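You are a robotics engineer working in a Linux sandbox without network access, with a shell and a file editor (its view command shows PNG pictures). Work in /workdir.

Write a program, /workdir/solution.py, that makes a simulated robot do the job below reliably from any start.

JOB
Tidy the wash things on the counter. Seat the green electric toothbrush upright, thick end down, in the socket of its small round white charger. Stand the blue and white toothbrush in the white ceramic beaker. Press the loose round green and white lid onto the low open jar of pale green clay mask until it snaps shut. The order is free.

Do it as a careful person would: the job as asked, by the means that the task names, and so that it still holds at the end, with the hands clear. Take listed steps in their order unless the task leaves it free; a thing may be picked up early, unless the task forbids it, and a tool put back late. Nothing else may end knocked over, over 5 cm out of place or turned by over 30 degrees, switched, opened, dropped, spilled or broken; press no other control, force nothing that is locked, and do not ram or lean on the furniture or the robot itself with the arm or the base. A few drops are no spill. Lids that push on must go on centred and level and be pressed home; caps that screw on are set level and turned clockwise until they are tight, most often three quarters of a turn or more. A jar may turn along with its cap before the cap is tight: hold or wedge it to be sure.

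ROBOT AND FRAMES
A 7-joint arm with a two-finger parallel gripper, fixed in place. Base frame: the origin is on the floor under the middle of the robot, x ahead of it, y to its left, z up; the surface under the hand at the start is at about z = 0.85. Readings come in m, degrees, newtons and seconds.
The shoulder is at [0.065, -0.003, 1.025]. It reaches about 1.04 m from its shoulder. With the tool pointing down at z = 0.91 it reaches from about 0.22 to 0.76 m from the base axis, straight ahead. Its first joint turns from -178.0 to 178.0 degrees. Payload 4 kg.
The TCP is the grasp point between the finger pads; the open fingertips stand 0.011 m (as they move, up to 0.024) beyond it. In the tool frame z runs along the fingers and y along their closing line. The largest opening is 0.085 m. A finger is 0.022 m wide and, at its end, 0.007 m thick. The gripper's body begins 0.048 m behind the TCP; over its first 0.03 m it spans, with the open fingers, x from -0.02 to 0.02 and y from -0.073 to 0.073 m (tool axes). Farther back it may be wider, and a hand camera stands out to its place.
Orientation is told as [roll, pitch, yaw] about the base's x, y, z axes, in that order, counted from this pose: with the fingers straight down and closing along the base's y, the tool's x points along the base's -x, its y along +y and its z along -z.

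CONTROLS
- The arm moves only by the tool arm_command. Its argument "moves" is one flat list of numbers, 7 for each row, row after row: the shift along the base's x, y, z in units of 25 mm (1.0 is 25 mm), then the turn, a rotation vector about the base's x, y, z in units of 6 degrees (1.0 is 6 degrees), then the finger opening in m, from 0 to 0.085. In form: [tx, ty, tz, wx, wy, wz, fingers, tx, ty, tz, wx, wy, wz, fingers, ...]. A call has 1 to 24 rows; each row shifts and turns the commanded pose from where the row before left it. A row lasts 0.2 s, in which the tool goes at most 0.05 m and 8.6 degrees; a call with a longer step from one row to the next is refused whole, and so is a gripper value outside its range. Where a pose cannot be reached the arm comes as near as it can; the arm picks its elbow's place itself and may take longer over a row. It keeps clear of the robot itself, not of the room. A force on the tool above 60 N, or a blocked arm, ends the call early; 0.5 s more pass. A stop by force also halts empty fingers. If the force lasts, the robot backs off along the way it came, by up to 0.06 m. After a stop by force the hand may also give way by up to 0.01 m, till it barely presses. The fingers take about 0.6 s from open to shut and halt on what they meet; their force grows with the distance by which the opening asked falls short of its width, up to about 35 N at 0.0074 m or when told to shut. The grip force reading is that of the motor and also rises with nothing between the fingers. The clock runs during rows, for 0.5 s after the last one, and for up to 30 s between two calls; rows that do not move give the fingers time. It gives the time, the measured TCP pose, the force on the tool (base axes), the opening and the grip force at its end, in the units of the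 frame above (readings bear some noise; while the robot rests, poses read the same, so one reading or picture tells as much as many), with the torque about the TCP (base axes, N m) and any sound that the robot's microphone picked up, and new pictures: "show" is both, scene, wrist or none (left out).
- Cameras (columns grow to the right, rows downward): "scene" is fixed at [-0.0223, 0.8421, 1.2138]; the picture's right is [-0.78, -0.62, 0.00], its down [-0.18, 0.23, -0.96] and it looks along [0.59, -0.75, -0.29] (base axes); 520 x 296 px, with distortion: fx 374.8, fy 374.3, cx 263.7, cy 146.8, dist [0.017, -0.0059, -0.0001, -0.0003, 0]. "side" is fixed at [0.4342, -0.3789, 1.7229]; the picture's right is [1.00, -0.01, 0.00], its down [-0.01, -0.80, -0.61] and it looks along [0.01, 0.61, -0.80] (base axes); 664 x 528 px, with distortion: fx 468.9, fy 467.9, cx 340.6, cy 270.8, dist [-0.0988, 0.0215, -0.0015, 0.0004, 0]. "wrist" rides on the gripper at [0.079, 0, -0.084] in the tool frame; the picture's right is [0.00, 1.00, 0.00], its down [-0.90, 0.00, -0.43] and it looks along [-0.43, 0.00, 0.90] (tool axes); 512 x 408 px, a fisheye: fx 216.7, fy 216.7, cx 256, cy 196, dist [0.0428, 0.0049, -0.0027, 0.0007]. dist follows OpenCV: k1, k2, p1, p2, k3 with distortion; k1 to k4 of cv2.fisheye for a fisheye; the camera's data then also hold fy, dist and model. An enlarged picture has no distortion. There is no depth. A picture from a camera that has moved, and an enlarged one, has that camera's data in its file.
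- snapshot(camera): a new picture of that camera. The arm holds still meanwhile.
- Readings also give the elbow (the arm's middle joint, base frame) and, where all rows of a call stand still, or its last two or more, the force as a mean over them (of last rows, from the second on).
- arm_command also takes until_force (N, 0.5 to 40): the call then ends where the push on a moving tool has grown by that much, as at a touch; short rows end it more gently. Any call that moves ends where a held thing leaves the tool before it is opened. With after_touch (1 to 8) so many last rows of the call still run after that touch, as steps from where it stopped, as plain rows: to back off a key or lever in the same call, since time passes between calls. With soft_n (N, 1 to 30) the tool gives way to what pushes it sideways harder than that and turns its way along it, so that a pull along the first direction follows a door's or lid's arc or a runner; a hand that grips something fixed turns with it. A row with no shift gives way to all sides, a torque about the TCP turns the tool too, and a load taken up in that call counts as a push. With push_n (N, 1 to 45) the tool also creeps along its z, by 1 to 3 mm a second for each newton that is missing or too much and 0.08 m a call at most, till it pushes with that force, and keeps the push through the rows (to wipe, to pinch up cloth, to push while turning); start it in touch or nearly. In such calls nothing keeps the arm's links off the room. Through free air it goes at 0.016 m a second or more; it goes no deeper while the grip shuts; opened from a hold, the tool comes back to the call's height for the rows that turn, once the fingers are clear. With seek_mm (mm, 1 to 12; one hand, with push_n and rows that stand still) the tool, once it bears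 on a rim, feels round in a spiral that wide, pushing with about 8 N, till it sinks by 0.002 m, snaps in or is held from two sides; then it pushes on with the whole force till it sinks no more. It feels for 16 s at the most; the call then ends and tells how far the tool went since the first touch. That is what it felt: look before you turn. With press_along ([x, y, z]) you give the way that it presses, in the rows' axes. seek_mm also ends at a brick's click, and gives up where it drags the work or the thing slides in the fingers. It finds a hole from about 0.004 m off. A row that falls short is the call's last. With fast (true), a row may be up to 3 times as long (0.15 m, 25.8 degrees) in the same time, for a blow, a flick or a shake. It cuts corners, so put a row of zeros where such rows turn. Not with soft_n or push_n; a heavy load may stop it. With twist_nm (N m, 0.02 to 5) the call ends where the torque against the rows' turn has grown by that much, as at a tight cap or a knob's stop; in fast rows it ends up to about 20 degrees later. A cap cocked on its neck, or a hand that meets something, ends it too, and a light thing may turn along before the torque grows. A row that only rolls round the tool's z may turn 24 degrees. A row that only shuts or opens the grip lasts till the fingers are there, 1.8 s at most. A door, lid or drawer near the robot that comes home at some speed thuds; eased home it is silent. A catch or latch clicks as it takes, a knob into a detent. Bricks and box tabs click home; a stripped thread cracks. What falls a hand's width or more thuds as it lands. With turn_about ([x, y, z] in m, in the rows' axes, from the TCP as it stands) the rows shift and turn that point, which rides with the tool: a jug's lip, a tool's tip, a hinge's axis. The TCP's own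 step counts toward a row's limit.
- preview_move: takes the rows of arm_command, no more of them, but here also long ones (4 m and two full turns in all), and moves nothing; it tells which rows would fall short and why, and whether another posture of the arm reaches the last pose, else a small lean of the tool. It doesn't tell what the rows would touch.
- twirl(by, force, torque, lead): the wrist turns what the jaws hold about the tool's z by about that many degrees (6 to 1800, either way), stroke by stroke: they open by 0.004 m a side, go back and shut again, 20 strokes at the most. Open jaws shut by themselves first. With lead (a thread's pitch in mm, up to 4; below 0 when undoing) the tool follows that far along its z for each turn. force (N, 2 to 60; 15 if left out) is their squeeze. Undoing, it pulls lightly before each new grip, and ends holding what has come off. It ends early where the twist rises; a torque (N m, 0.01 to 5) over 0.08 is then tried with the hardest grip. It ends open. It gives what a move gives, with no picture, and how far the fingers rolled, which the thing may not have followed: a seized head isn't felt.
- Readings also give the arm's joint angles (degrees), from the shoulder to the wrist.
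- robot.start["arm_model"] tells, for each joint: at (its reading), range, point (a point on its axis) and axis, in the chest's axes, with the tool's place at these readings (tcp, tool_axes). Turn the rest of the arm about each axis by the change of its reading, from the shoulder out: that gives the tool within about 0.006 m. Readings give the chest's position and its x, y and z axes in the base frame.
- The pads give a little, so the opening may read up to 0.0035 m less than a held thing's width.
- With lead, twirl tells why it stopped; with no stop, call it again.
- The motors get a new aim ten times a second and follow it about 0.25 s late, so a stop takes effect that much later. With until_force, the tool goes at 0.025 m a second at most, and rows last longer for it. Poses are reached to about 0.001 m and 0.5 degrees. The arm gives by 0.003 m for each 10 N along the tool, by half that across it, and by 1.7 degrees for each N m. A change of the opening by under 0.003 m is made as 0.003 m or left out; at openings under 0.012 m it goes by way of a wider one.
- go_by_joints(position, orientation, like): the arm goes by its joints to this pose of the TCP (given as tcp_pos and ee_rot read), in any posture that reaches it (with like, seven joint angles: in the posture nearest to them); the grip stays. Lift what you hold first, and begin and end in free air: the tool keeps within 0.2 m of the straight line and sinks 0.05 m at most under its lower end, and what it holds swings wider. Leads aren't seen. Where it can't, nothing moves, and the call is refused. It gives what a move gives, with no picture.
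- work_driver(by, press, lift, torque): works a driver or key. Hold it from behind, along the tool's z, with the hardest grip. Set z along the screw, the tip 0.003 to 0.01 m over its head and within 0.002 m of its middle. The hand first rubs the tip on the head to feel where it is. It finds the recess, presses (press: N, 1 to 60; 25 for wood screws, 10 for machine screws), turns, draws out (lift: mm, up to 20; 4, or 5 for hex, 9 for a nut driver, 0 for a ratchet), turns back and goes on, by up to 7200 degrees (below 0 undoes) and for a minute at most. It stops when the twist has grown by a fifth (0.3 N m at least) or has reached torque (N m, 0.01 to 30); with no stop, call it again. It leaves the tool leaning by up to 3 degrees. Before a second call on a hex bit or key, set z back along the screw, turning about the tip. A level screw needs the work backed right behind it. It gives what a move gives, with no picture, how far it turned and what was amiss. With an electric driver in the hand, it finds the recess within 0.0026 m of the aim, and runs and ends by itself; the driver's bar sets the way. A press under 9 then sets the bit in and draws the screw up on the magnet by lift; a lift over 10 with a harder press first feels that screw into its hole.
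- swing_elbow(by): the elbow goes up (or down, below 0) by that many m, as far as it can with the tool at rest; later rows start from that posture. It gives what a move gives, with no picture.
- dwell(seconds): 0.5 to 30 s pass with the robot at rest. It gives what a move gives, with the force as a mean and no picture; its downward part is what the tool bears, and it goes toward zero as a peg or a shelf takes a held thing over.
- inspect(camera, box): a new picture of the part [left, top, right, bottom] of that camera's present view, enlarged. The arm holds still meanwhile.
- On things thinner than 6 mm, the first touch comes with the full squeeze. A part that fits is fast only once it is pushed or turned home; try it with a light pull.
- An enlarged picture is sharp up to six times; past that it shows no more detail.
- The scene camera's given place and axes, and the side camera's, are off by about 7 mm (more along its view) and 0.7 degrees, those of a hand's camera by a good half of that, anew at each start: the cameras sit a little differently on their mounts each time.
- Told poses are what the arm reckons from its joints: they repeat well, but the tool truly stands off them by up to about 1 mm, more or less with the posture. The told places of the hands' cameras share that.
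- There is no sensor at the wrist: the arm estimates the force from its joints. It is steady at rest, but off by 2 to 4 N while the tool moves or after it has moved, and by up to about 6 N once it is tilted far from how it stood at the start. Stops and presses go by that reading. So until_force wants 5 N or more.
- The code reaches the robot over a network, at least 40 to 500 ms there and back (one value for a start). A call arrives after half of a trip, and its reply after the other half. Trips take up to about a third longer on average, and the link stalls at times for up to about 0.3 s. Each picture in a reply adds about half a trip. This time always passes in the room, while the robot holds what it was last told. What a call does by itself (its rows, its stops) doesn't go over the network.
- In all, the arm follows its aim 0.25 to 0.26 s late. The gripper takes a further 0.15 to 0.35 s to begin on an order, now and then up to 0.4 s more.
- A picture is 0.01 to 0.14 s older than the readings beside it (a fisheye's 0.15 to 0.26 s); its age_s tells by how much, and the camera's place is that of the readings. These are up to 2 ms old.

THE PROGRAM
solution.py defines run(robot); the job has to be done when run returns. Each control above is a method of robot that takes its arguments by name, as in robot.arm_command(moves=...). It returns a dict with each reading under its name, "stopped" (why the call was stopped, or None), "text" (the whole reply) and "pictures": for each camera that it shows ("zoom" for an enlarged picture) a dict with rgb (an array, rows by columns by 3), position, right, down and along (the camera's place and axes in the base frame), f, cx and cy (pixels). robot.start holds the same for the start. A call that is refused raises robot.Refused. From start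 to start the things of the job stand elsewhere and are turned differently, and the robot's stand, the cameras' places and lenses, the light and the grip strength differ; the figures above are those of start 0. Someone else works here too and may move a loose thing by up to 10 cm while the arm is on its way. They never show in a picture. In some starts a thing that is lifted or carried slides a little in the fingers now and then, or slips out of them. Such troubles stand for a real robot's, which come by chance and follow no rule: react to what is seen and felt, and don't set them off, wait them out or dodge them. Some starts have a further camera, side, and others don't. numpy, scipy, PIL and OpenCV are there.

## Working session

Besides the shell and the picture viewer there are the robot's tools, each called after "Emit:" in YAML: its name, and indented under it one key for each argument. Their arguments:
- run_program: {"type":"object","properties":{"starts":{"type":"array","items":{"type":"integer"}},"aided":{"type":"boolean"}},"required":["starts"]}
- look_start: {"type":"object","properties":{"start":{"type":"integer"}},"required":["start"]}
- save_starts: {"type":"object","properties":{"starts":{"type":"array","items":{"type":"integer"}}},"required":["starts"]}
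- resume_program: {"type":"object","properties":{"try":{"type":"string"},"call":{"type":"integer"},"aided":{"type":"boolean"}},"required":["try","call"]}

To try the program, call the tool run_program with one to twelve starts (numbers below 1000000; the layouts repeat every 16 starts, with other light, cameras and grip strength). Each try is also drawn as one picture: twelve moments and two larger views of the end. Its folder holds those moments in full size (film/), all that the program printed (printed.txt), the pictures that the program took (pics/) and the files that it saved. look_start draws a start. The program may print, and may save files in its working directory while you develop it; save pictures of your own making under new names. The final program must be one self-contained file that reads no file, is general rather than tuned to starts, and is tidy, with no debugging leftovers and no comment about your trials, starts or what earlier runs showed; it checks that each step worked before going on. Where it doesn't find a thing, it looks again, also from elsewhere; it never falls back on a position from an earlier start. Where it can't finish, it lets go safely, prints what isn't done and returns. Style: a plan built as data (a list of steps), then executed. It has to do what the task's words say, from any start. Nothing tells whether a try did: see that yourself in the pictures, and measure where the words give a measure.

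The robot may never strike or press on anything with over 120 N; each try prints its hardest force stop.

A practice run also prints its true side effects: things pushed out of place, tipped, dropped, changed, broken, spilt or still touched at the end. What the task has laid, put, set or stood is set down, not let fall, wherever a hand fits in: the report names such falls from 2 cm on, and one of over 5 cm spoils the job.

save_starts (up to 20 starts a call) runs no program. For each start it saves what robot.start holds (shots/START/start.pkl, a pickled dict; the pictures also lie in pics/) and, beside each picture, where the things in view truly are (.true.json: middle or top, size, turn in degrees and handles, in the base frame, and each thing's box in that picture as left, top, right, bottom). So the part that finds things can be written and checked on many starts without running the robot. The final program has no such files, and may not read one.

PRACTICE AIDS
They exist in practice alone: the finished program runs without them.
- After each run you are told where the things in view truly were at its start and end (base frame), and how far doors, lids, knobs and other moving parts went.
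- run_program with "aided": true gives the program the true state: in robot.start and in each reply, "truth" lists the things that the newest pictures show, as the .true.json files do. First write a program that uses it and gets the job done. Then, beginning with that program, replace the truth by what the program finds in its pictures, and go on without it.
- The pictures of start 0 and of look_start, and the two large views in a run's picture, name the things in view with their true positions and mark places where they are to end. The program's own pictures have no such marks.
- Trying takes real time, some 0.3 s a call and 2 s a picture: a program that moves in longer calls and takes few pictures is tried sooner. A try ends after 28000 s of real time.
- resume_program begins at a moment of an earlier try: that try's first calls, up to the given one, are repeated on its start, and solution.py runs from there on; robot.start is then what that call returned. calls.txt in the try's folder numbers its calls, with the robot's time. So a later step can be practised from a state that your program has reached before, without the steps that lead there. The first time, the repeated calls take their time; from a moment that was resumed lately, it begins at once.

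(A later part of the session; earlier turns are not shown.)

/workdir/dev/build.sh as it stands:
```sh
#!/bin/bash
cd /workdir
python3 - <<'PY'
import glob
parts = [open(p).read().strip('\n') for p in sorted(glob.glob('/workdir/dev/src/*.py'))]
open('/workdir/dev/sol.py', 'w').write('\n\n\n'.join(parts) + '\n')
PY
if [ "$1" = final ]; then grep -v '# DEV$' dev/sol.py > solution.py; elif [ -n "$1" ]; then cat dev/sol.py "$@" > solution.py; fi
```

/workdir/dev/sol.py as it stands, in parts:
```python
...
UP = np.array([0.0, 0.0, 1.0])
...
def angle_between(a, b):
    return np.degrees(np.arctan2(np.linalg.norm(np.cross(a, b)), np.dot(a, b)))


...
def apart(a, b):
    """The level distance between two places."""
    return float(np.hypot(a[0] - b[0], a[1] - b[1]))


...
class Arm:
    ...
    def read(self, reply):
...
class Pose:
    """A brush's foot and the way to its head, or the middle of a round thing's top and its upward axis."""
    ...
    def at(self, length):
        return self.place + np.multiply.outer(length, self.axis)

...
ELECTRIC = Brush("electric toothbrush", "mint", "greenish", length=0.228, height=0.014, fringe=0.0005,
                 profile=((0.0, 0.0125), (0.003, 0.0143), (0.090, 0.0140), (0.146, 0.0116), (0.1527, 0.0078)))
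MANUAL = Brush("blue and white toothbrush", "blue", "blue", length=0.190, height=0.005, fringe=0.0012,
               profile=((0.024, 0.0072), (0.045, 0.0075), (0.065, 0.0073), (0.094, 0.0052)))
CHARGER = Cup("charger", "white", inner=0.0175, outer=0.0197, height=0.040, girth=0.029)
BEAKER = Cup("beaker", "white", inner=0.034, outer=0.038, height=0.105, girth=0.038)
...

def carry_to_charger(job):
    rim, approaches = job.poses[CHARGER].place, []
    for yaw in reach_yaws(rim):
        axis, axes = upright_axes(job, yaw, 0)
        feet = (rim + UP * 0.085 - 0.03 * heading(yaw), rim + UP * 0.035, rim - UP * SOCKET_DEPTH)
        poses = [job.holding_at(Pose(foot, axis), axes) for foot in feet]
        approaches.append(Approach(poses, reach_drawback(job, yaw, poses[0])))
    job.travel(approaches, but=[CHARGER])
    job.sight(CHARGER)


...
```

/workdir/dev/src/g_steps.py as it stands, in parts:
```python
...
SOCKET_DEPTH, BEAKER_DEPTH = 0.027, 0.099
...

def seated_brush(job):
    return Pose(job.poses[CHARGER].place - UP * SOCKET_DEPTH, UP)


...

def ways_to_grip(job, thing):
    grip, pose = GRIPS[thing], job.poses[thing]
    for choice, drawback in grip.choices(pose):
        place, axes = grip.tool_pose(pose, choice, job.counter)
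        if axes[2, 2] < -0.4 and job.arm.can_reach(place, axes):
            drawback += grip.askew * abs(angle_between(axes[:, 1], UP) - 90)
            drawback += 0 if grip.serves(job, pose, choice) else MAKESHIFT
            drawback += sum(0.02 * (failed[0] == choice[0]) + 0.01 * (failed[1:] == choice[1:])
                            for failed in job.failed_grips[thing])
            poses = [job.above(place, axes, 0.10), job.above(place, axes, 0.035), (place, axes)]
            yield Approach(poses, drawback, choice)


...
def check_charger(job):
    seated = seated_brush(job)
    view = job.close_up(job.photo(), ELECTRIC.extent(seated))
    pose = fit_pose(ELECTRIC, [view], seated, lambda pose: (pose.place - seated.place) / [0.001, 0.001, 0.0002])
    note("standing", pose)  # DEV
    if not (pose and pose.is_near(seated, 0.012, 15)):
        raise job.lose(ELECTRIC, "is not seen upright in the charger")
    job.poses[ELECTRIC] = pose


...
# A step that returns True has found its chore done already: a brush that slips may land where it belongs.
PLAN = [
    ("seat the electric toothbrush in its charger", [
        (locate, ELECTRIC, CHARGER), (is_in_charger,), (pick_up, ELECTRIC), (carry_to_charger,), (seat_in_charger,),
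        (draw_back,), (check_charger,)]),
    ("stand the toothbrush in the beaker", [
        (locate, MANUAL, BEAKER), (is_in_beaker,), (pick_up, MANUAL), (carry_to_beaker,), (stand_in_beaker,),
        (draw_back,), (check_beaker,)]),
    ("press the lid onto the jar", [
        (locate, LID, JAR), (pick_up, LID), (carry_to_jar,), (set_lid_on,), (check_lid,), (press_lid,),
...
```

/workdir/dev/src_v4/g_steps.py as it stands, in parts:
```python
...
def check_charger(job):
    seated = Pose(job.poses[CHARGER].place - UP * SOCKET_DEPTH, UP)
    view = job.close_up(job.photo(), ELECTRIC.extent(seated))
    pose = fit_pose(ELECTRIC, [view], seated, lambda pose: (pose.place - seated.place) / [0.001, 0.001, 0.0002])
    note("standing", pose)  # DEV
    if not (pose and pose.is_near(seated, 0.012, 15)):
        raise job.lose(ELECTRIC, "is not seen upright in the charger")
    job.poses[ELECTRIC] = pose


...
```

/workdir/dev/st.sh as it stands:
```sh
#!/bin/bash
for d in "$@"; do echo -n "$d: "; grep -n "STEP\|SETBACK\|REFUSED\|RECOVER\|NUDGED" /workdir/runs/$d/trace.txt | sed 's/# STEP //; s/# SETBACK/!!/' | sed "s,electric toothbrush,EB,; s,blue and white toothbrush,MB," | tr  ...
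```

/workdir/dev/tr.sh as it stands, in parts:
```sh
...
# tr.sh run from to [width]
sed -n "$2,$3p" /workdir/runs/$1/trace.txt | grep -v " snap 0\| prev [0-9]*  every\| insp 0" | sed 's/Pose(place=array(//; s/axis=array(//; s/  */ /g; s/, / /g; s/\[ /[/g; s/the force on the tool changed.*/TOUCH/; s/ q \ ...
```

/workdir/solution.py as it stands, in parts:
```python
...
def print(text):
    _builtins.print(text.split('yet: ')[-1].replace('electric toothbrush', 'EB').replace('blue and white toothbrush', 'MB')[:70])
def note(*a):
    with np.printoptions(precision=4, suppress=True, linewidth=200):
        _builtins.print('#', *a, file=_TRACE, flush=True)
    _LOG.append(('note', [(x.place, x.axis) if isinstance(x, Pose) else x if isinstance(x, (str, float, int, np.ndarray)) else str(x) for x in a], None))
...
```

Emit:
run_program:
  starts: [2,3,5,7,9,12,13,14]
  aided: true

```text
start 2: the program ran to its end; ended at 189 s after 130 calls; force stops 0; side effects: none; picture: runs/026_start2/film.png
truly, at the start (base frame, m): electric toothbrush middle [0.351, 0.013, 0.864], turned -174.0 degrees; charging cup top [0.803, 0.016, 0.863], turned 96.0 degrees; toothbrush middle [0.428, -0.329, 0.858], turned 32.0 degrees; brush mug top [0.791, -0.323, 0.857], turned 22.0 degrees; clay mask jar middle [0.36, -0.471, 0.875], turned -3.0 degrees; tumbler middle [0.555, -0.111, 0.903], turned 96.0 degrees; coaster middle [0.555, -0.111, 0.852], turned 96.0 degrees; toothbrush key middle [0.352, 0.006, 0.878], slid to -0.0 (shut 0.0, open 0.002); lid middle [0.67, -0.34, 0.938], turned -80.0 degrees; tumbler middle [0.574, -0.008, 0.903], turned 96.0 degrees; lid middle [0.675, -0.39, 0.938], turned -89.0 degrees; guest tray middle [0.636, -0.303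, 0.861], turned 96.0 degrees; small conditioner bottle middle [0.67, -0.34, 0.899], turned -80.0 degrees; coaster middle [0.574, -0.008, 0.852], turned 96.0 degrees; lid middle [0.596, -0.499, 0.932], turned -74.0 degrees; small shampoo bottle middle [0.675, -0.39, 0.899], turned -89.0 degrees
truly, at the end (base frame, m): electric toothbrush middle [0.803, 0.016, 0.978], turned 112.0 degrees; charging cup top [0.803, 0.016, 0.863], turned 96.0 degrees; toothbrush middle [0.814, -0.32, 0.95], turned 7.0 degrees; brush mug top [0.791, -0.323, 0.857], turned 22.0 degrees; clay mask jar middle [0.36, -0.471, 0.875], turned -3.0 degrees; tumbler middle [0.555, -0.111, 0.903], turned 96.0 degrees; coaster middle [0.555, -0.111, 0.852], turned 96.0 degrees; tumbler middle [0.574, -0.008, 0.903], turned 96.0 degrees; lid middle [0.67, -0.34, 0.938], turned -80.0 degrees; guest tray middle [0.636, -0.303, 0.861], turned 96.0 degrees; coaster middle [0.574, -0.008, 0.852], turned 96.0 degrees; small conditioner bottle middle [0.67, -0.34, 0.899], turned -80.0 degrees; lid middle [0.675, -0.39, 0.938], turned -89.0 degrees; small shampoo bottle middle [0.675, -0.39, 0.899], turned -89.0 degrees; lid middle [0.596, -0.499, 0.932], turned -74.0 degrees; hair dryer switch middle [0.62, 0.115, 0.904], slid to 0.0 (shut 0.0, open 0.016)
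truly, parts that move: toothbrush key slides from 0 (shut) to 2 (open) mm: -0 at the start, -0 to -0 on the way, -0 at the end; hair dryer switch slides from 0 (shut) to 16 (open) mm: 0 at the start, 0 to 0 on the way, 0 at the end; top left drawer slides from 0 (shut) to 420 (open) mm: 0 at the start, 0 to 0 on the way, 0 at the end; left cupboard door turns from 0 (shut) to 100 (open) degrees: 0 at the start, 0 to 0 on the way, 0 at the end
the EB FORGOTTEN.
the MB FORGOTTEN.
All done.

start 3: the program ran to its end; ended at 203 s after 128 calls; force stops 0; side effects: none; picture: runs/026_start3/film.png
truly, at the start (base frame, m): electric toothbrush middle [0.312, 0.307, 0.864], turned -128.0 degrees; charging cup top [0.624, 0.634, 0.863], turned 142.0 degrees; toothbrush middle [0.484, 0.175, 0.858], turned 45.0 degrees; brush mug top [0.59, 0.5, 0.857], turned -111.0 degrees; clay mask jar middle [0.643, 0.188, 0.875], turned -8.0 degrees; hair dryer middle [0.377, 0.597, 0.888], turned 142.0 degrees; tumbler middle [0.482, 0.453, 0.903], turned 142.0 degrees; hair dryer switch middle [0.425, 0.571, 0.904], slid to 0.0 (shut 0.0, open 0.016); coaster middle [0.482, 0.453, 0.852], turned 142.0 degrees
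truly, at the end (base frame, m): electric toothbrush middle [0.623, 0.633, 0.978], turned 155.0 degrees; charging cup top [0.624, 0.634, 0.863], turned 142.0 degrees; toothbrush middle [0.59, 0.516, 0.942], turned 100.0 degrees; brush mug top [0.59, 0.5, 0.857], turned -111.0 degrees; clay mask jar middle [0.643, 0.188, 0.875], turned -8.0 degrees; tumbler middle [0.482, 0.453, 0.903], turned 142.0 degrees; tumbler middle [0.543, 0.368, 0.903], turned 142.0 degrees; coaster middle [0.482, 0.453, 0.852], turned 142.0 degrees; coaster middle [0.543, 0.368, 0.852], turned 142.0 degrees; hair dryer middle [0.377, 0.597, 0.888], turned 142.0 degrees; hair dryer switch middle [0.425, 0.571, 0.904], slid to 0.0 (shut 0.0, open 0.016); toothbrush beaker middle [0.59, 0.5, 0.903], turned -111.0 degrees; toothbrush key middle [0.617, 0.62, 0.971], slid to -0.0 (shut 0.0, open 0.002); guest tray middle [0.737, 0.292, 0.861], turned 142.0 degrees; lid middle [0.787, 0.291, 0.938], turned -34.0 degrees; toothbrush charger middle [0.624, 0.634, 0.87], turned 142.0 degrees
truly, parts that move: hair dryer switch slides from 0 (shut) to 16 (open) mm: 0 at the start, 0 to 0 on the way, 0 at the end; toothbrush key slides from 0 (shut) to 2 (open) mm: -0 at the start, -0 to -0 on the way, -0 at the end; top left drawer slides from 0 (shut) to 420 (open) mm: 0 at the start, 0 to 0 on the way, 0 at the end; left cupboard door turns from 0 (shut) to 100 (open) degrees: 0 at the start, 0 to 0 on the way, 0 at the end
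the EB FORGOTTEN.
the MB FORGOTTEN.
All done.

start 5: the program ran to its end; ended at 250 s after 185 calls; force stops 0; side effects: none; picture: runs/026_start5/film.png
truly, at the start (base frame, m): electric toothbrush middle [0.059, 0.369, 0.864], turned -90.0 degrees; charging cup top [0.104, 0.819, 0.863], turned 180.0 degrees; toothbrush middle [0.281, 0.384, 0.858], turned 150.0 degrees; brush mug top [0.187, 0.688, 0.857], turned -5.0 degrees; clay mask jar middle [0.47, 0.345, 0.875], turned -68.0 degrees; toothbrush key middle [0.066, 0.369, 0.878], slid to -0.0 (shut 0.0, open 0.002); tumbler middle [0.104, 0.589, 0.903], turned 180.0 degrees; hair dryer middle [-0.068, 0.637, 0.888], turned 180.0 degrees; tumbler middle [0.204, 0.559, 0.903], turned 180.0 degrees; coaster middle [0.104, 0.589, 0.852], turned 180.0 degrees; hair dryer switch middle [-0.014, 0.647, 0.904], slid to 0.0 (shut 0.0, open 0.016); coaster middle [0.204, 0.559, 0.852], turned 180.0 degrees; toothbrush beaker middle [0.187, 0.688, 0.903], turned -5.0 degrees
truly, at the end (base frame, m): electric toothbrush middle [0.105, 0.817, 0.978], turned -167.0 degrees; charging cup top [0.104, 0.819, 0.863], turned 180.0 degrees; toothbrush middle [0.17, 0.704, 0.95], turned 134.0 degrees; brush mug top [0.187, 0.688, 0.857], turned -5.0 degrees; clay mask jar middle [0.47, 0.345, 0.875], turned -68.0 degrees; tumbler middle [0.204, 0.559, 0.903], turned 180.0 degrees; coaster middle [0.204, 0.559, 0.852], turned 180.0 degrees; tumbler middle [0.104, 0.589, 0.903], turned 180.0 degrees; coaster middle [0.104, 0.589, 0.852], turned 180.0 degrees; toothbrush beaker middle [0.187, 0.688, 0.903], turned -5.0 degrees; hair dryer middle [-0.068, 0.637, 0.888], turned 180.0 degrees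; hair dryer switch middle [-0.014, 0.647, 0.904], slid to 0.0 (shut 0.0, open 0.016); lid middle [0.444, 0.649, 0.938], turned 4.0 degrees; guest tray middle [0.404, 0.619, 0.861], turned 180.0 degrees; small conditioner bottle middle [0.444, 0.649, 0.899], turned 4.0 degrees; lid middle [0.494, 0.649, 0.938], turned -5.0 degrees
truly, parts that move: toothbrush key slides from 0 (shut) to 2 (open) mm: -0 at the start, -0 to -0 on the way, -0 at the end; hair dryer switch slides from 0 (shut) to 16 (open) mm: 0 at the start, 0 to 0 on the way, 0 at the end; top left drawer slides from 0 (shut) to 420 (open) mm: 0 at the start, 0 to 0 on the way, 0 at the end; left cupboard door turns from 0 (shut) to 100 (open) degrees: 0 at the start, 0 to 0 on the way, 0 at the end
the EB FORGOTTEN.
the EB is not where it was.
the MB FORGOTTEN.
All done.

start 7: the program ran to its end; ended at 189 s after 129 calls; force stops 0; side effects: none; picture: runs/026_start7/film.png
truly, at the start (base frame, m): electric toothbrush middle [0.379, 0.028, 0.864], turned -177.0 degrees; charging cup top [0.831, 0.009, 0.863], turned 93.0 degrees; toothbrush middle [0.336, -0.239, 0.858], turned -22.0 degrees; brush mug top [0.73, -0.079, 0.857], turned -21.0 degrees; clay mask jar middle [0.328, -0.654, 0.875], turned -146.0 degrees; lid middle [0.681, -0.34, 0.938], turned -83.0 degrees; lid middle [0.6, -0.495, 0.932], turned -77.0 degrees; lid middle [0.684, -0.39, 0.938], turned -92.0 degrees; tumbler middle [0.577, -0.105, 0.903], turned 93.0 degrees; guest tray middle [0.649, -0.302, 0.861], turned 93.0 degrees; small conditioner bottle middle [0.681, -0.34, 0.899], turned -83.0 degrees; small shower gel bottle middle [0.6, -0.495, 0.893], turned -77.0 degrees; lid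 middle [0.432, -0.544, 0.855], turned 93.0 degrees; small shampoo bottle middle [0.684, -0.39, 0.899], turned -92.0 degrees; coaster middle [0.577, -0.105, 0.852], turned 93.0 degrees; toothbrush key middle [0.38, 0.021, 0.878], slid to -0.0 (shut 0.0, open 0.002)
truly, at the end (base frame, m): electric toothbrush middle [0.83, 0.009, 0.978], turned 111.0 degrees; charging cup top [0.831, 0.009, 0.863], turned 93.0 degrees; toothbrush middle [0.748, -0.063, 0.95], turned 43.0 degrees; brush mug top [0.73, -0.079, 0.857], turned -21.0 degrees; clay mask jar middle [0.328, -0.654, 0.875], turned -146.0 degrees; tumbler middle [0.577, -0.105, 0.903], turned 93.0 degrees; tumbler middle [0.602, -0.004, 0.903], turned 93.0 degrees; coaster middle [0.577, -0.105, 0.852], turned 93.0 degrees; coaster middle [0.602, -0.004, 0.852], turned 93.0 degrees; hair dryer switch middle [0.653, 0.117, 0.904], slid to 0.0 (shut 0.0, open 0.016); hair dryer middle [0.64, 0.17, 0.888], turned 93.0 degrees; toothbrush beaker middle [0.73, -0.079, 0.903], turned -21.0 degrees; toothbrush key middle [0.816, 0.004, 0.971], slid to -0.0 (shut 0.0, open 0.002); guest tray middle [0.649, -0.302, 0.861], turned 93.0 degrees; lid middle [0.681, -0.34, 0.938], turned -83.0 degrees; small conditioner bottle middle [0.681, -0.34, 0.899], turned -83.0 degrees
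truly, parts that move: toothbrush key slides from 0 (shut) to 2 (open) mm: -0 at the start, -0 to -0 on the way, -0 at the end; hair dryer switch slides from 0 (shut) to 16 (open) mm: 0 at the start, 0 to 0 on the way, 0 at the end
the EB FORGOTTEN.
the MB FORGOTTEN.
All done.

start 9: the program ran to its end; ended at 194 s after 132 calls; force stops 0; side effects: none; picture: runs/026_start9/film.png
truly, at the start (base frame, m): electric toothbrush middle [0.016, 0.377, 0.864], turned -87.0 degrees; charging cup top [0.036, 0.829, 0.863], turned -177.0 degrees; toothbrush middle [0.227, 0.459, 0.858], turned -170.0 degrees; brush mug top [0.09, 0.722, 0.857], turned -116.0 degrees; clay mask jar middle [0.272, 0.367, 0.875], turned 118.0 degrees; lid middle [0.589, 0.428, 0.855], turned -177.0 degrees; lid middle [0.54, 0.595, 0.932], turned 13.0 degrees; tumbler middle [0.15, 0.574, 0.903], turned -177.0 degrees; toothbrush key middle [0.023, 0.377, 0.878], slid to -0.0 (shut 0.0, open 0.002); lid middle [0.385, 0.677, 0.938], turned 7.0 degrees; small shower gel bottle middle [0.54, 0.595, 0.893], turned 13.0 degrees; coaster middle [0.15, 0.574, 0.852], turned -177.0 degrees; guest tray middle [0.347, 0.645, 0.861], turned -177.0 degrees; lid middle [0.435, 0.68, 0.938], turned -2.0 degrees; small conditioner bottle middle [0.385, 0.677, 0.899], turned 7.0 degrees; small shampoo bottle middle [0.435, 0.68, 0.899], turned -2.0 degrees
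truly, at the end (base frame, m): electric toothbrush middle [0.037, 0.826, 0.978], turned -158.0 degrees; charging cup top [0.036, 0.828, 0.863], turned -177.0 degrees; toothbrush middle [0.072, 0.738, 0.95], turned 140.0 degrees; brush mug top [0.09, 0.722, 0.857], turned -116.0 degrees; clay mask jar middle [0.272, 0.367, 0.875], turned 118.0 degrees; tumbler middle [0.049, 0.599, 0.903], turned -177.0 degrees; tumbler middle [0.15, 0.574, 0.903], turned -177.0 degrees; coaster middle [0.049, 0.599, 0.852], turned -177.0 degrees; coaster middle [0.15, 0.574, 0.852], turned -177.0 degrees; hair dryer middle [-0.125, 0.638, 0.888], turned -177.0 degrees; hair dryer switch middle [-0.072, 0.65, 0.904], slid to 0.0 (shut 0.0, open 0.016); toothbrush beaker middle [0.09, 0.722, 0.903], turned -116.0 degrees; toothbrush key middle [0.042, 0.812, 0.971], slid to -0.0 (shut 0.0, open 0.002); toothbrush charger middle [0.036, 0.828, 0.87], turned -177.0 degrees; guest tray middle [0.347, 0.645, 0.861], turned -177.0 degrees; lid middle [0.385, 0.677, 0.938], turned 7.0 degrees
truly, parts that move: toothbrush key slides from 0 (shut) to 2 (open) mm: -0 at the start, -0 to -0 on the way, -0 at the end; hair dryer switch slides from 0 (shut) to 16 (open) mm: 0 at the start, 0 to 0 on the way, 0 at the end
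Looking from short of a viewpoint: the arm did not get where it was se
the EB FORGOTTEN.
the MB FORGOTTEN.
All done.

start 12: the program ran to its end; ended at 224 s after 163 calls; force stops 0; side effects: none; picture: runs/026_start12/film.png
truly, at the start (base frame, m): electric toothbrush middle [0.351, 0.244, 0.864], turned -140.0 degrees; charging cup top [0.724, 0.499, 0.863], turned 130.0 degrees; toothbrush middle [0.468, 0.015, 0.858], turned -118.0 degrees; brush mug top [0.825, 0.302, 0.857], turned 175.0 degrees; clay mask jar middle [0.666, 0.056, 0.875], turned -146.0 degrees; toothbrush key middle [0.355, 0.239, 0.878], slid to -0.0 (shut 0.0, open 0.002); tumbler middle [0.589, 0.256, 0.903], turned 130.0 degrees; coaster middle [0.589, 0.256, 0.852], turned 130.0 degrees; lid middle [0.812, 0.129, 0.938], turned -46.0 degrees; lid middle [0.734, -0.183, 0.855], turned 130.0 degrees; guest tray middle [0.763, 0.141, 0.861], turned 130.0 degrees; lid middle [0.839, -0.043, 0.932], turned -40.0 degrees; tumbler middle [0.548, 0.352, 0.903], turned 130.0 degrees; lid middle [0.844, 0.091, 0.938], turned -55.0 degrees; small conditioner bottle middle [0.812, 0.129, 0.899], turned -46.0 degrees; small shower gel bottle middle [0.839, -0.043, 0.893], turned -40.0 degrees
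truly, at the end (base frame, m): electric toothbrush middle [0.724, 0.498, 0.978], turned 145.0 degrees; charging cup top [0.724, 0.499, 0.863], turned 130.0 degrees; toothbrush middle [0.842, 0.318, 0.95], turned 42.0 degrees; brush mug top [0.825, 0.302, 0.857], turned 175.0 degrees; clay mask jar middle [0.666, 0.056, 0.875], turned -146.0 degrees; tumbler middle [0.589, 0.256, 0.903], turned 130.0 degrees; coaster middle [0.589, 0.256, 0.852], turned 130.0 degrees; tumbler middle [0.548, 0.352, 0.903], turned 130.0 degrees; coaster middle [0.548, 0.352, 0.852], turned 130.0 degrees; hair dryer middle [0.475, 0.514, 0.888], turned 130.0 degrees; hair dryer switch middle [0.517, 0.479, 0.904], slid to 0.0 (shut 0.0, open 0.016); guest tray middle [0.763, 0.141, 0.861], turned 130.0 degrees; lid middle [0.812, 0.129, 0.938], turned -46.0 degrees; small conditioner bottle middle [0.812, 0.129, 0.899], turned -46.0 degrees; lid middle [0.844, 0.091, 0.938], turned -55.0 degrees; toothbrush key middle [0.715, 0.486, 0.971], slid to -0.0 (shut 0.0, open 0.002)
truly, parts that move: toothbrush key slides from 0 (shut) to 2 (open) mm: -0 at the start, -0 to -0 on the way, -0 at the end; hair dryer switch slides from 0 (shut) to 16 (open) mm: 0 at the start, 0 to 0 on the way, 0 at the end; top left drawer slides from 0 (shut) to 420 (open) mm: 0 at the start, 0 to 0 on the way, 0 at the end; left cupboard door turns from 0 (shut) to 100 (open) degrees: 0 at the start, 0 to 0 on the way, 0 at the end
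the EB FORGOTTEN.
it slipped out of the fingers.
the MB FORGOTTEN.
All done.

start 13: the program ran to its end; ended at 210 s after 159 calls; force stops 0; side effects: none; picture: runs/026_start13/film.png
truly, at the start (base frame, m): electric toothbrush middle [0.422, -0.025, 0.864], turned -180.0 degrees; charging cup top [0.872, -0.068, 0.863], turned 90.0 degrees; toothbrush middle [0.439, -0.273, 0.858], turned -62.0 degrees; brush mug top [0.814, -0.409, 0.857], turned 23.0 degrees; clay mask jar middle [0.344, -0.475, 0.875], turned -8.0 degrees; toothbrush key middle [0.422, -0.031, 0.878], slid to -0.0 (shut 0.0, open 0.002); tumbler middle [0.642, -0.069, 0.903], turned 90.0 degrees; hair dryer middle [0.69, 0.103, 0.888], turned 90.0 degrees; tumbler middle [0.612, -0.169, 0.903], turned 90.0 degrees; coaster middle [0.642, -0.069, 0.852], turned 90.0 degrees; hair dryer switch middle [0.7, 0.049, 0.904], slid to 0.0 (shut 0.0, open 0.016); coaster middle [0.612, -0.169, 0.852], turned 90.0 degrees
truly, at the end (base frame, m): electric toothbrush middle [0.872, -0.068, 0.978], turned 106.0 degrees; charging cup top [0.872, -0.068, 0.863], turned 90.0 degrees; toothbrush middle [0.829, -0.428, 0.951], turned -48.0 degrees; brush mug top [0.814, -0.409, 0.857], turned 23.0 degrees; clay mask jar middle [0.344, -0.475, 0.875], turned -8.0 degrees; tumbler middle [0.612, -0.169, 0.903], turned 90.0 degrees; coaster middle [0.612, -0.169, 0.852], turned 90.0 degrees; tumbler middle [0.642, -0.069, 0.903], turned 90.0 degrees; coaster middle [0.642, -0.069, 0.852], turned 90.0 degrees; lid middle [0.703, -0.408, 0.938], turned -86.0 degrees; guest tray middle [0.673, -0.369, 0.861], turned 90.0 degrees; small conditioner bottle middle [0.703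, -0.408, 0.899], turned -86.0 degrees; lid middle [0.703, -0.458, 0.938], turned -95.0 degrees; small shampoo bottle middle [0.703, -0.458, 0.899], turned -95.0 degrees; lid middle [0.613, -0.559, 0.932], turned -80.0 degrees; hair dryer middle [0.69, 0.103, 0.888], turned 90.0 degrees
truly, parts that move: toothbrush key slides from 0 (shut) to 2 (open) mm: -0 at the start, -0 to -0 on the way, -0 at the end; hair dryer switch slides from 0 (shut) to 16 (open) mm: 0 at the start, 0 to 0 on the way, 0 at the end; top left drawer slides from 0 (shut) to 420 (open) mm: 0 at the start, 0 to 0 on the way, 0 at the end; left cupboard door turns from 0 (shut) to 100 (open) degrees: 0 at the start, 0 to 0 on the way, 0 at the end
the EB FORGOTTEN.
the MB is not where it was.
the MB FORGOTTEN.
All done.

start 14: the program ran to its end; ended at 289 s after 190 calls; force stops 0; side effects: none; picture: runs/026_start14/film.png
truly, at the start (base frame, m): electric toothbrush middle [0.372, -0.062, 0.864], turned 180.0 degrees; charging cup top [0.822, -0.107, 0.863], turned 90.0 degrees; toothbrush middle [0.386, -0.304, 0.858], turned -107.0 degrees; brush mug top [0.702, -0.159, 0.857], turned -79.0 degrees; clay mask jar middle [0.467, -0.408, 0.875], turned 174.0 degrees; toothbrush key middle [0.372, -0.068, 0.878], slid to -0.0 (shut 0.0, open 0.002); tumbler middle [0.592, -0.107, 0.903], turned 90.0 degrees; tumbler middle [0.561, -0.206, 0.903], turned 90.0 degrees; coaster middle [0.592, -0.107, 0.852], turned 90.0 degrees; coaster middle [0.561, -0.206, 0.852], turned 90.0 degrees; hair dryer middle [0.64, 0.065, 0.888], turned 90.0 degrees; hair dryer switch middle [0.65, 0.011, 0.904], slid to 0.0 (shut 0.0, open 0.016); toothbrush beaker middle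 [0.702, -0.159, 0.903], turned -79.0 degrees; lid middle [0.651, -0.447, 0.938], turned -86.0 degrees; guest tray middle [0.621, -0.407, 0.861], turned 90.0 degrees
truly, at the end (base frame, m): electric toothbrush middle [0.821, -0.107, 0.978], turned -140.0 degrees; charging cup top [0.822, -0.107, 0.863], turned 90.0 degrees; toothbrush middle [0.712, -0.18, 0.95], turned -64.0 degrees; brush mug top [0.702, -0.159, 0.857], turned -79.0 degrees; clay mask jar middle [0.467, -0.408, 0.875], turned 174.0 degrees; tumbler middle [0.592, -0.107, 0.903], turned 90.0 degrees; tumbler middle [0.561, -0.206, 0.903], turned 90.0 degrees; coaster middle [0.592, -0.107, 0.852], turned 90.0 degrees; coaster middle [0.561, -0.206, 0.852], turned 90.0 degrees; hair dryer middle [0.64, 0.065, 0.888], turned 90.0 degrees; hair dryer switch middle [0.65, 0.011, 0.904], slid to 0.0 (shut 0.0, open 0.016); toothbrush beaker middle [0.702, -0.159, 0.903], turned -79.0 degrees; toothbrush key middle [0.83, -0.118, 0.971], slid to -0.0 (shut 0.0, open 0.002); guest tray middle [0.621, -0.407, 0.861], turned 90.0 degrees; lid middle [0.651, -0.447, 0.938], turned -86.0 degrees; toothbrush charger middle [0.822, -0.107, 0.87], turned 90.0 degrees
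truly, parts that move: toothbrush key slides from 0 (shut) to 2 (open) mm: -0 at the start, -0 to -0 on the way, -0 at the end; hair dryer switch slides from 0 (shut) to 16 (open) mm: 0 at the start, 0 to 0 on the way, 0 at the end
the EB is not where it was.
the EB has to be laid down and gripped anew.
the EB FORGOTTEN.
the MB FORGOTTEN.
All done.
```

```bash
cd /workdir/dev; ./st.sh 026_start{2,3,5,7,9,12,13,14} | sed 's/[0-9]*://g; s/carry_to_/>/g' | cut -c1-420; cd ../runs; for d in 026_start{2,3,5,7,9,12,13,14}; do echo $d; awk '/FORGOTTEN/{f=1} f&&/# (search|survey)/{print} /STEP is_in/{f=0}' $d/trace.txt | sed 's/Pose(place=array(//; s/axis=array(//; s/  */ /g; s/fit=np.float64//; s/blue and white toothbrush/MB/; s/electric toothbrush/EB/' | cut -c1-100; done
```

```text
026_start locate;is_in_charger;pick_up;>charger;seat_in_charger;draw_back;check_charger;_forget;!! the EB FORGOTTEN;locate;is_in_charger;locate;is_in_beaker;pick_up;>beaker;stand_in_beaker;draw_back;check_beaker;_forget;!! the MB FORGOTTEN;locate;is_in_beaker;

026_start locate;is_in_charger;pick_up;>charger;seat_in_charger;draw_back;check_charger;_forget;!! the EB FORGOTTEN;locate;is_in_charger;locate;is_in_beaker;pick_up;>beaker;stand_in_beaker;draw_back;check_beaker;_forget;!! the MB FORGOTTEN;locate;is_in_beaker;

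026_start locate;is_in_charger;pick_up;>charger;seat_in_charger;draw_back;check_charger;_forget;!! the EB FORGOTTEN;locate;is_in_charger;pick_up;!! the EB is not where it was;locate;is_in_charger;locate;is_in_beaker;pick_up;>beaker;stand_in_beaker;draw_back;check_beaker;_forget;!! the MB FORGOTTEN;locate;is_in_beaker;

026_start locate;is_in_charger;pick_up;>charger;seat_in_charger;draw_back;check_charger;_forget;!! the EB FORGOTTEN;locate;is_in_charger;locate;is_in_beaker;pick_up;>beaker;stand_in_beaker;draw_back;check_beaker;_forget;!! the MB FORGOTTEN;locate;is_in_beaker;

026_start locate;# REFUSED go_by_joints it found no way there; nothing moved;is_in_charger;pick_up;>charger;seat_in_charger;draw_back;check_charger;_forget;!! the EB FORGOTTEN;locate;is_in_charger;locate;is_in_beaker;pick_up;>beaker;stand_in_beaker;draw_back;check_beaker;_forget;!! the MB FORGOTTEN;locate;is_in_beaker;

026_start locate;is_in_charger;pick_up;>charger;seat_in_charger;draw_back;check_charger;_forget;!! the EB FORGOTTEN;locate;is_in_charger;locate;is_in_beaker;pick_up;!! it slipped out of the fingers;locate;is_in_beaker;pick_up;>beaker;stand_in_beaker;draw_back;check_beaker;_forget;!! the MB FORGOTTEN;locate;is_in_beaker;

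026_start locate;is_in_charger;pick_up;>charger;seat_in_charger;draw_back;check_charger;_forget;!! the EB FORGOTTEN;locate;is_in_charger;locate;is_in_beaker;pick_up;!! the MB is not where it was;locate;is_in_beaker;pick_up;>beaker;stand_in_beaker;draw_back;check_beaker;_forget;!! the MB FORGOTTEN;locate;is_in_beaker;

026_start locate;is_in_charger;pick_up;!! the EB is not where it was;locate;is_in_charger;pick_up;!! the EB has to be laid down and gripped anew;locate;is_in_charger;pick_up;>charger;seat_in_charger;draw_back;check_charger;_forget;!! the EB FORGOTTEN;locate;is_in_charger;locate;is_in_beaker;pick_up;>beaker;stand_in_beaker;draw_back;check_beaker;_forget;!! the MB FORGOTTEN;locate;is_in_beaker;

026_start2
# search EB [0.8022, 0.0148, 0.8534]), [0.0052, 0.0071, 1. ]), (1.0462976842573135))
# search MB [ 0.7991, -0.323 , 0.8546]), [0.1499, 0.0421, 0.9878]), (1.168583106751543))
026_start3
# search EB [0.6216, 0.6332, 0.859 ]), [0.0071, 0.0034, 1. ]), (1.1138362196318794))
# search MB [0.5983, 0.4763, 0.8542]), [-0.1062, 0.4221, 0.9003]), (1.119977635162738))
026_start5
# search EB [0.1062, 0.8183, 0.8889]), [ 0.0077, -0.0281, 0.9996]), (1.0455605314660823))
# search MB None
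# survey MB 0.14 [0.1053, 0.7647, 0.854 ]), [ 0.7431, -0.6691, 0. ]), fit=0.0)
026_start7
# search EB [0.8367, 0.0105, 0.86 ]), [-0.0746, -0.0141, 0.9971]), (0.8701974850688065))
# search MB [ 0.7374, -0.0756, 0.861 ]), [0.1061, 0.1294, 0.9859]), (1.0687009520106607))
026_start9
# search EB [0.0361, 0.8304, 0.857 ]), [ 0.005 , -0.0567, 0.9984]), (0.98765926834116))
# search MB [0.0886, 0.7236, 0.8625]), [-0.2097, 0.1631, 0.9641]), (1.1351378365927638))
026_start12
# search EB [0.7215, 0.4972, 0.8552]), [ 0.0202, -0.0021, 0.9998]), (1.144279398842951))
# search MB [0.8292, 0.3031, 0.855 ]), [0.1444, 0.1624, 0.9761]), (1.2070229979938565))
026_start13
# search EB [ 0.8681, -0.07 , 0.8553]), [0.0369, 0.0031, 0.9993]), (1.0624385998223196))
# search MB [ 0.8162, -0.4134, 0.8556]), [ 0.1504, -0.1676, 0.9743]), (1.2075866069998706))
026_start14
# search EB [ 0.8225, -0.1073, 0.861 ]), [-0.0157, 0.0048, 0.9999]), (1.0552325401885063))
# search MB [ 0.7049, -0.1639, 0.8546]), [ 0.0759, -0.1681, 0.9828]), (1.126658896299862))
```

```bash
cd /workdir/dev && python3 - <<'PY'
p='src/g_steps.py'
s=open(p).read()
old=s[s.index("def seated_brush(job):"):s.index("def ways_to_grip(job, thing):")]
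new='''def stands_in(job, brush, cup, greatest_lean):
    """Whether the brush stands head up inside the cup."""
    pose, middle = job.poses[brush], job.poses[cup].at(-cup.height / 2)
    return (angle_between(pose.axis, UP) < greatest_lean
            and apart(pose.at((middle - pose.place)[2] / pose.axis[2]), middle) < cup.inner)


'''
s=s.replace(old,new)
s=s.replace("    seated = seated_brush(job)\n","    seated = Pose(job.poses[CHARGER].place - UP * SOCKET_DEPTH, UP)\n")
old=s[s.index("PLAN = ["):s.index('''    ("press the lid onto the jar"''')]
new='''PLAN = [
    ("seat the electric toothbrush in its charger", [
        (locate, ELECTRIC, CHARGER), (stands_in, ELECTRIC, CHARGER, 10), (pick_up, ELECTRIC), (carry_to_charger,),
        (seat_in_charger,), (draw_back,), (check_charger,)]),
    ("stand the toothbrush in the beaker", [
        (locate, MANUAL, BEAKER), (stands_in, MANUAL, BEAKER, 45), (pick_up, MANUAL), (carry_to_beaker,),
        (stand_in_beaker,), (draw_back,), (check_beaker,)]),
'''
s=s.replace(old,new)
s=s.replace("def stands_in(","def is_inside(").replace("(stands_in, ","(is_inside, ")
open(p,'w').write(s)
PY
./build.sh dev/wrap.py; sed -n '/^# A step that/,$p' src/g_steps.py
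```

```text
# A step that returns True has found its chore done already: a brush that slips may land where it belongs.
PLAN = [
    ("seat the electric toothbrush in its charger", [
        (locate, ELECTRIC, CHARGER), (is_inside, ELECTRIC, CHARGER, 10), (pick_up, ELECTRIC), (carry_to_charger,),
        (seat_in_charger,), (draw_back,), (check_charger,)]),
    ("stand the toothbrush in the beaker", [
        (locate, MANUAL, BEAKER), (is_inside, MANUAL, BEAKER, 45), (pick_up, MANUAL), (carry_to_beaker,),
        (stand_in_beaker,), (draw_back,), (check_beaker,)]),
    ("press the lid onto the jar", [
        (locate, LID, JAR), (pick_up, LID), (carry_to_jar,), (set_lid_on,), (check_lid,), (press_lid,),
        (check_lid,)]),
]
ATTEMPTS = 15


def clear_hand(job):
    for _ in range(3):
        try:
            return job.recover()
        except (Setback, job.robot.Refused) as setback:
            print(f"Could not clear the hand yet: {setback}.")
            note("RECOVER FAILED", setback)  # DEV


def do_chore(job, chore, steps):
    for _ in range(ATTEMPTS):
        try:
            for step, *arguments in steps:
                note("STEP", step.__name__)  # DEV
                if step(job, *arguments):
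                    break
            return True
        except (Setback, job.robot.Refused) as setback:
            print(f"Could not {chore} yet: {setback}.")
            note("SETBACK", setback)  # DEV
            clear_hand(job)
            if isinstance(setback, Impasse):
                break
    return False


def run(robot):
    job = Job(robot)
    undone = [chore for chore, steps in PLAN if not do_chore(job, chore, steps)]
    clear_hand(job)
    print("Not done: " + "; ".join(undone) if undone else "All done.")
```

Emit:
run_program:
  starts: [306,307,308]
  aided: true

```text
start 306: the program ran to its end; ended at 176 s after 134 calls; force stops 0; side effects: none; picture: runs/027_start306/film.png
truly, at the start (base frame, m): electric toothbrush middle [0.351, 0.012, 0.864], turned -174.0 degrees; charging cup top [0.803, 0.016, 0.863], turned 96.0 degrees; toothbrush middle [0.428, -0.329, 0.858], turned 32.0 degrees; clay mask jar middle [0.36, -0.471, 0.875], turned -3.0 degrees; tumbler middle [0.555, -0.111, 0.903], turned 96.0 degrees; tumbler middle [0.574, -0.008, 0.903], turned 96.0 degrees; toothbrush key middle [0.352, 0.006, 0.878], slid to -0.0 (shut 0.0, open 0.002); coaster middle [0.555, -0.111, 0.852], turned 96.0 degrees; coaster middle [0.574, -0.008, 0.852], turned 96.0 degrees; hair dryer middle [0.604, 0.167, 0.888], turned 96.0 degrees; lid middle [0.67, -0.34, 0.938], turned -80.0 degrees; guest tray middle [0.636, -0.304, 0.861], turned 96.0 degrees; small conditioner bottle middle [0.67, -0.34, 0.899], turned -80.0 degrees; lid middle [0.675, -0.39, 0.938], turned -89.0 degrees; small shampoo bottle middle [0.675, -0.39, 0.899], turned -89.0 degrees
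truly, at the end (base frame, m): electric toothbrush middle [0.802, 0.014, 0.978], turned 111.0 degrees; charging cup top [0.803, 0.016, 0.863], turned 96.0 degrees; toothbrush middle [0.814, -0.323, 0.95], turned 8.0 degrees; clay mask jar middle [0.36, -0.472, 0.875], turned -3.0 degrees; lid middle [0.36, -0.472, 0.898], turned -56.0 degrees; lid middle [0.596, -0.499, 0.932], turned -74.0 degrees; small shower gel bottle middle [0.596, -0.499, 0.893], turned -74.0 degrees; lid middle [0.675, -0.39, 0.938], turned -89.0 degrees; lid middle [0.67, -0.34, 0.938], turned -80.0 degrees; small shampoo bottle middle [0.675, -0.39, 0.899], turned -89.0 degrees; small conditioner bottle middle [0.67, -0.34, 0.899], turned -80.0 degrees; guest tray middle [0.636, -0.304, 0.861], turned 96.0 degrees; nail brush middle [0.726, -0.495, 0.867], turned 171.0 degrees; tumbler middle [0.555, -0.111, 0.903], turned 96.0 degrees; coaster middle [0.555, -0.111, 0.852], turned 96.0 degrees; top right drawer middle [0.515, -0.687, 0.667], slid to 0.0 (shut 0.0, open 0.42)
truly, parts that move: toothbrush key slides from 0 (shut) to 2 (open) mm: -0 at the start, -0 to -0 on the way, -0 at the end; hair dryer switch slides from 0 (shut) to 16 (open) mm: 0 at the start, 0 to 0 on the way, 0 at the end; top left drawer slides from 0 (shut) to 420 (open) mm: 0 at the start, 0 to 0 on the way, 0 at the end; left cupboard door turns from 0 (shut) to 100 (open) degrees: 0 at the start, 0 to 0 on the way, 0 at the end; top right drawer slides from 0 (shut) to 420 (open) mm: 0 at the start, 0 to 0 on the way, 0 at the end
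All done.

start 307: the program ran to its end; ended at 391 s after 237 calls; force stops 0; side effects: none; picture: runs/027_start307/film.png
truly, at the start (base frame, m): electric toothbrush middle [0.312, 0.307, 0.864], turned -128.0 degrees; charging cup top [0.624, 0.634, 0.863], turned 142.0 degrees; toothbrush middle [0.484, 0.175, 0.858], turned 45.0 degrees; brush mug top [0.59, 0.5, 0.857], turned -111.0 degrees; clay mask jar middle [0.643, 0.188, 0.875], turned -8.0 degrees; lid middle [0.776, -0.031, 0.855], turned 142.0 degrees
truly, at the end (base frame, m): electric toothbrush middle [0.623, 0.632, 0.978], turned -76.0 degrees; charging cup top [0.624, 0.634, 0.863], turned 142.0 degrees; toothbrush middle [0.59, 0.516, 0.941], turned 101.0 degrees; brush mug top [0.59, 0.5, 0.857], turned -111.0 degrees; clay mask jar middle [0.643, 0.188, 0.875], turned -8.0 degrees; lid middle [0.643, 0.188, 0.898], turned -139.0 degrees; lid middle [0.787, 0.291, 0.938], turned -34.0 degrees; lid middle [0.826, 0.26, 0.938], turned -43.0 degrees; guest tray middle [0.737, 0.292, 0.861], turned 142.0 degrees; small conditioner bottle middle [0.787, 0.291, 0.899], turned -34.0 degrees; lid middle [0.85, 0.127, 0.932], turned -28.0 degrees; small shampoo bottle middle [0.826, 0.26, 0.899], turned -43.0 degrees; tumbler middle [0.543, 0.368, 0.903], turned 142.0 degrees; small shower gel bottle middle [0.85, 0.127, 0.893], turned -28.0 degrees; coaster middle [0.543, 0.368, 0.852], turned 142.0 degrees; nail brush middle [0.938, 0.224, 0.867], turned -143.0 degrees
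truly, parts that move: toothbrush key slides from 0 (shut) to 2 (open) mm: -0 at the start, -0 to -0 on the way, -0 at the end; hair dryer switch slides from 0 (shut) to 16 (open) mm: 0 at the start, 0 to 0 on the way, 0 at the end; left cupboard door turns from 0 (shut) to 100 (open) degrees: 0 at the start, 0 to 0 on the way, 0 at the end; top right drawer slides from 0 (shut) to 420 (open) mm: 0 at the start, 0 to 0 on the way, 0 at the end
it slipped out of the fingers.
it slipped out of the fingers.
the EB has to be laid down and gripped anew.
All done.

start 308: the program ran to its end; ended at 250 s after 148 calls; force stops 0; side effects: none; picture: runs/027_start308/film.png
truly, at the start (base frame, m): electric toothbrush middle [0.321, 0.266, 0.864], turned -141.0 degrees; charging cup top [0.698, 0.516, 0.863], turned 129.0 degrees; toothbrush middle [0.641, 0.086, 0.858], turned 133.0 degrees; brush mug top [0.809, 0.303, 0.857], turned -71.0 degrees; clay mask jar middle [0.591, -0.037, 0.875], turned -83.0 degrees; lid middle [0.698, -0.167, 0.855], turned 129.0 degrees
truly, at the end (base frame, m): electric toothbrush middle [0.697, 0.514, 0.978], turned 147.0 degrees; charging cup top [0.698, 0.516, 0.863], turned 129.0 degrees; toothbrush middle [0.822, 0.311, 0.941], turned 36.0 degrees; brush mug top [0.809, 0.303, 0.857], turned -71.0 degrees; clay mask jar middle [0.592, -0.037, 0.875], turned -83.0 degrees; lid middle [0.592, -0.037, 0.898], turned -130.0 degrees; lid middle [0.805, -0.029, 0.932], turned -41.0 degrees; small shower gel bottle middle [0.805, -0.029, 0.893], turned -41.0 degrees; lid middle [0.78, 0.144, 0.938], turned -47.0 degrees; lid middle [0.811, 0.106, 0.938], turned -56.0 degrees; guest tray middle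 [0.731, 0.157, 0.861], turned 129.0 degrees; small conditioner bottle middle [0.78, 0.144, 0.899], turned -47.0 degrees; small shampoo bottle middle [0.811, 0.106, 0.899], turned -56.0 degrees; tumbler middle [0.559, 0.274, 0.903], turned 129.0 degrees; coaster middle [0.559, 0.274, 0.852], turned 129.0 degrees; nail brush middle [0.912, 0.045, 0.867], turned -156.0 degrees
truly, parts that move: toothbrush key slides from 0 (shut) to 2 (open) mm: -0 at the start, -0 to -0 on the way, -0 at the end; hair dryer switch slides from 0 (shut) to 16 (open) mm: 0 at the start, 0 to 0 on the way, 0 at the end; left cupboard door turns from 0 (shut) to 100 (open) degrees: 0 at the start, 0 to 0 on the way, 0 at the end; top right drawer slides from 0 (shut) to 420 (open) mm: 0 at the start, 0 to 0 on the way, 0 at the end
All done.
```

```bash
cd /workdir/dev; ./st.sh 027_start307 | cut -c1-700; for n in $(grep -n "SETBACK it slipped" ../runs/027_start307/trace.txt | cut -d: -f1); do sed -n "$((n-12)),$((n+3))p" ../runs/027_start307/trace.txt | grep -v " snap 0\| prev [0-9]*  every\| insp 0\|# rated\|# travel\|# fit" | sed 's/Pose(place=array(//; s/axis=array(//; s/  */ /g; s/, / /g; s/ q \[[^]]*\]//' | cut -c1-230; echo ---; done
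```

```text
027_start307: 1:locate;44:is_inside;45:pick_up;73:carry_to_charger;79:!! it slipped out of the fingers;84:locate;114:is_inside;115:pick_up;143:carry_to_charger;149:!! it slipped out of the fingers;155:locate;191:is_inside;192:pick_up;216:   NUDGED hair dryer [0.381, 0.603, 0.888] 0.007;217:!! the EB has to be laid down and gripped anew;234:locate;264:is_inside;265:pick_up;294:carry_to_charger;306:seat_in_charger;328:draw_back;331:check_charger;336:locate;337:is_inside;338:pick_up;368:carry_to_beaker;379:stand_in_beaker;392:draw_back;395:check_beaker;398:locate;399:pick_up;425:carry_to_jar;436:set_lid_on;458:check_lid;463:press_lid;471:check_lid;

 TRUE electric toothbrush [0.312 0.307 0.899] -128.0 90
 TRUE electric toothbrush [0.312 0.307 0.898] -128.0 90
# held electric toothbrush [0.09  0.001  0.1107]) [-0.7055 -0.0022 -0.7087]) fit=0.0) middle [0.3123 0.3067 0.8992] [-0.7893 0.6139 0.0057]
# STEP carry_to_charger
69 arm_ 19 t: 85.6 [0.3227 0.3567 0.9642] [-13.0 38.4 130.1] F [0.5 1.1 -2.5] w 0.0 g 20.2 stopped in row 3: the held thing left the tool; the commanded pose is now the measured one
 TRUE electric toothbrush [0.308 0.319 0.864] -129.0 90
# SETBACK it slipped out of the fingers
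71 arm_ 1 t: 86.8 [0.3227 0.3567 0.9642] [-13.1 38.5 130.1] F [0.2 1.1 -3.0] w 0.0 g 20.1
72 arm_ 2 t: 88.7 [0.3227 0.3567 0.9642] [-13.1 38.5 130.1] F [0.3 1.1 -2.8] w 0.02 g 0.1
73 arm_ 5 t: 90.7 [0.3225 0.3565 1.0203] [-13.1 38.5 130.1] F [-0.1 1.0 -1.9] w 0.02 g 0.1
---
127 arm_ 5 t: 135.7 [0.2871 0.3359 0.9137] [-0.2 44.8 141.2] F [1.1 1.8 -4.8] w 0.0244 g 26.8
 TRUE electric toothbrush [0.308 0.319 0.899] -129.0 90
# held electric toothbrush [0.0897 0.0014 0.11 ]) [-0.7062 -0.006  -0.708 ]) fit=0.0) middle [0.3079 0.3184 0.8994] [-0.7771 0.6293 0.0048]
# STEP carry_to_charger
136 arm_ 19 t: 139.9 [0.3886 0.4348 1.0472] [-27.9 18.1 114.2] F [1.5 1.9 -2.5] w 0.0 g 22.0 heard: thud stopped in row 7: the held thing left the tool; the commanded pose is now the measured one
 TRUE electric toothbrush [0.347 0.472 0.864] -141.0 90
# SETBACK it slipped out of the fingers
138 arm_ 1 t: 141.0 [0.3886 0.4348 1.0471] [-27.9 18.2 114.2] F [1.9 1.6 -2.3] w 0.0 g 21.8
 TRUE electric toothbrush [0.347 0.471 0.864] -139.0 90
139 arm_ 2 t: 142.8 [0.3886 0.4348 1.0472] [-27.9 18.1 114.2] F [1.8 1.6 -2.4] w 0.02 g 0.1
---
```

```bash
cd /workdir/dev && ./build.sh final && cp ../solution.py final_v4.py && cp -r src src_v5 && cd .. && md5sum solution.py && grep -c "note(\|DEV\|open(\|truth\|pickle" solution.py; awk 'length>120' solution.py | wc -l; python3 -B -c "
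import solution, ast
t=ast.parse(open('solution.py').read())
steps={s[0].__name__ for c,ss in solution.PLAN for s in ss}
for f in t.body:
    if isinstance(f,ast.FunctionDef) and f.name in steps and any(isinstance(n,ast.Return) and n.value for n in ast.walk(f)): print('returns a value:', f.name)
"
```

```text
4539bdd7530a014fdff6e220c3f37ceb  solution.py
0
0
returns a value: is_inside
```

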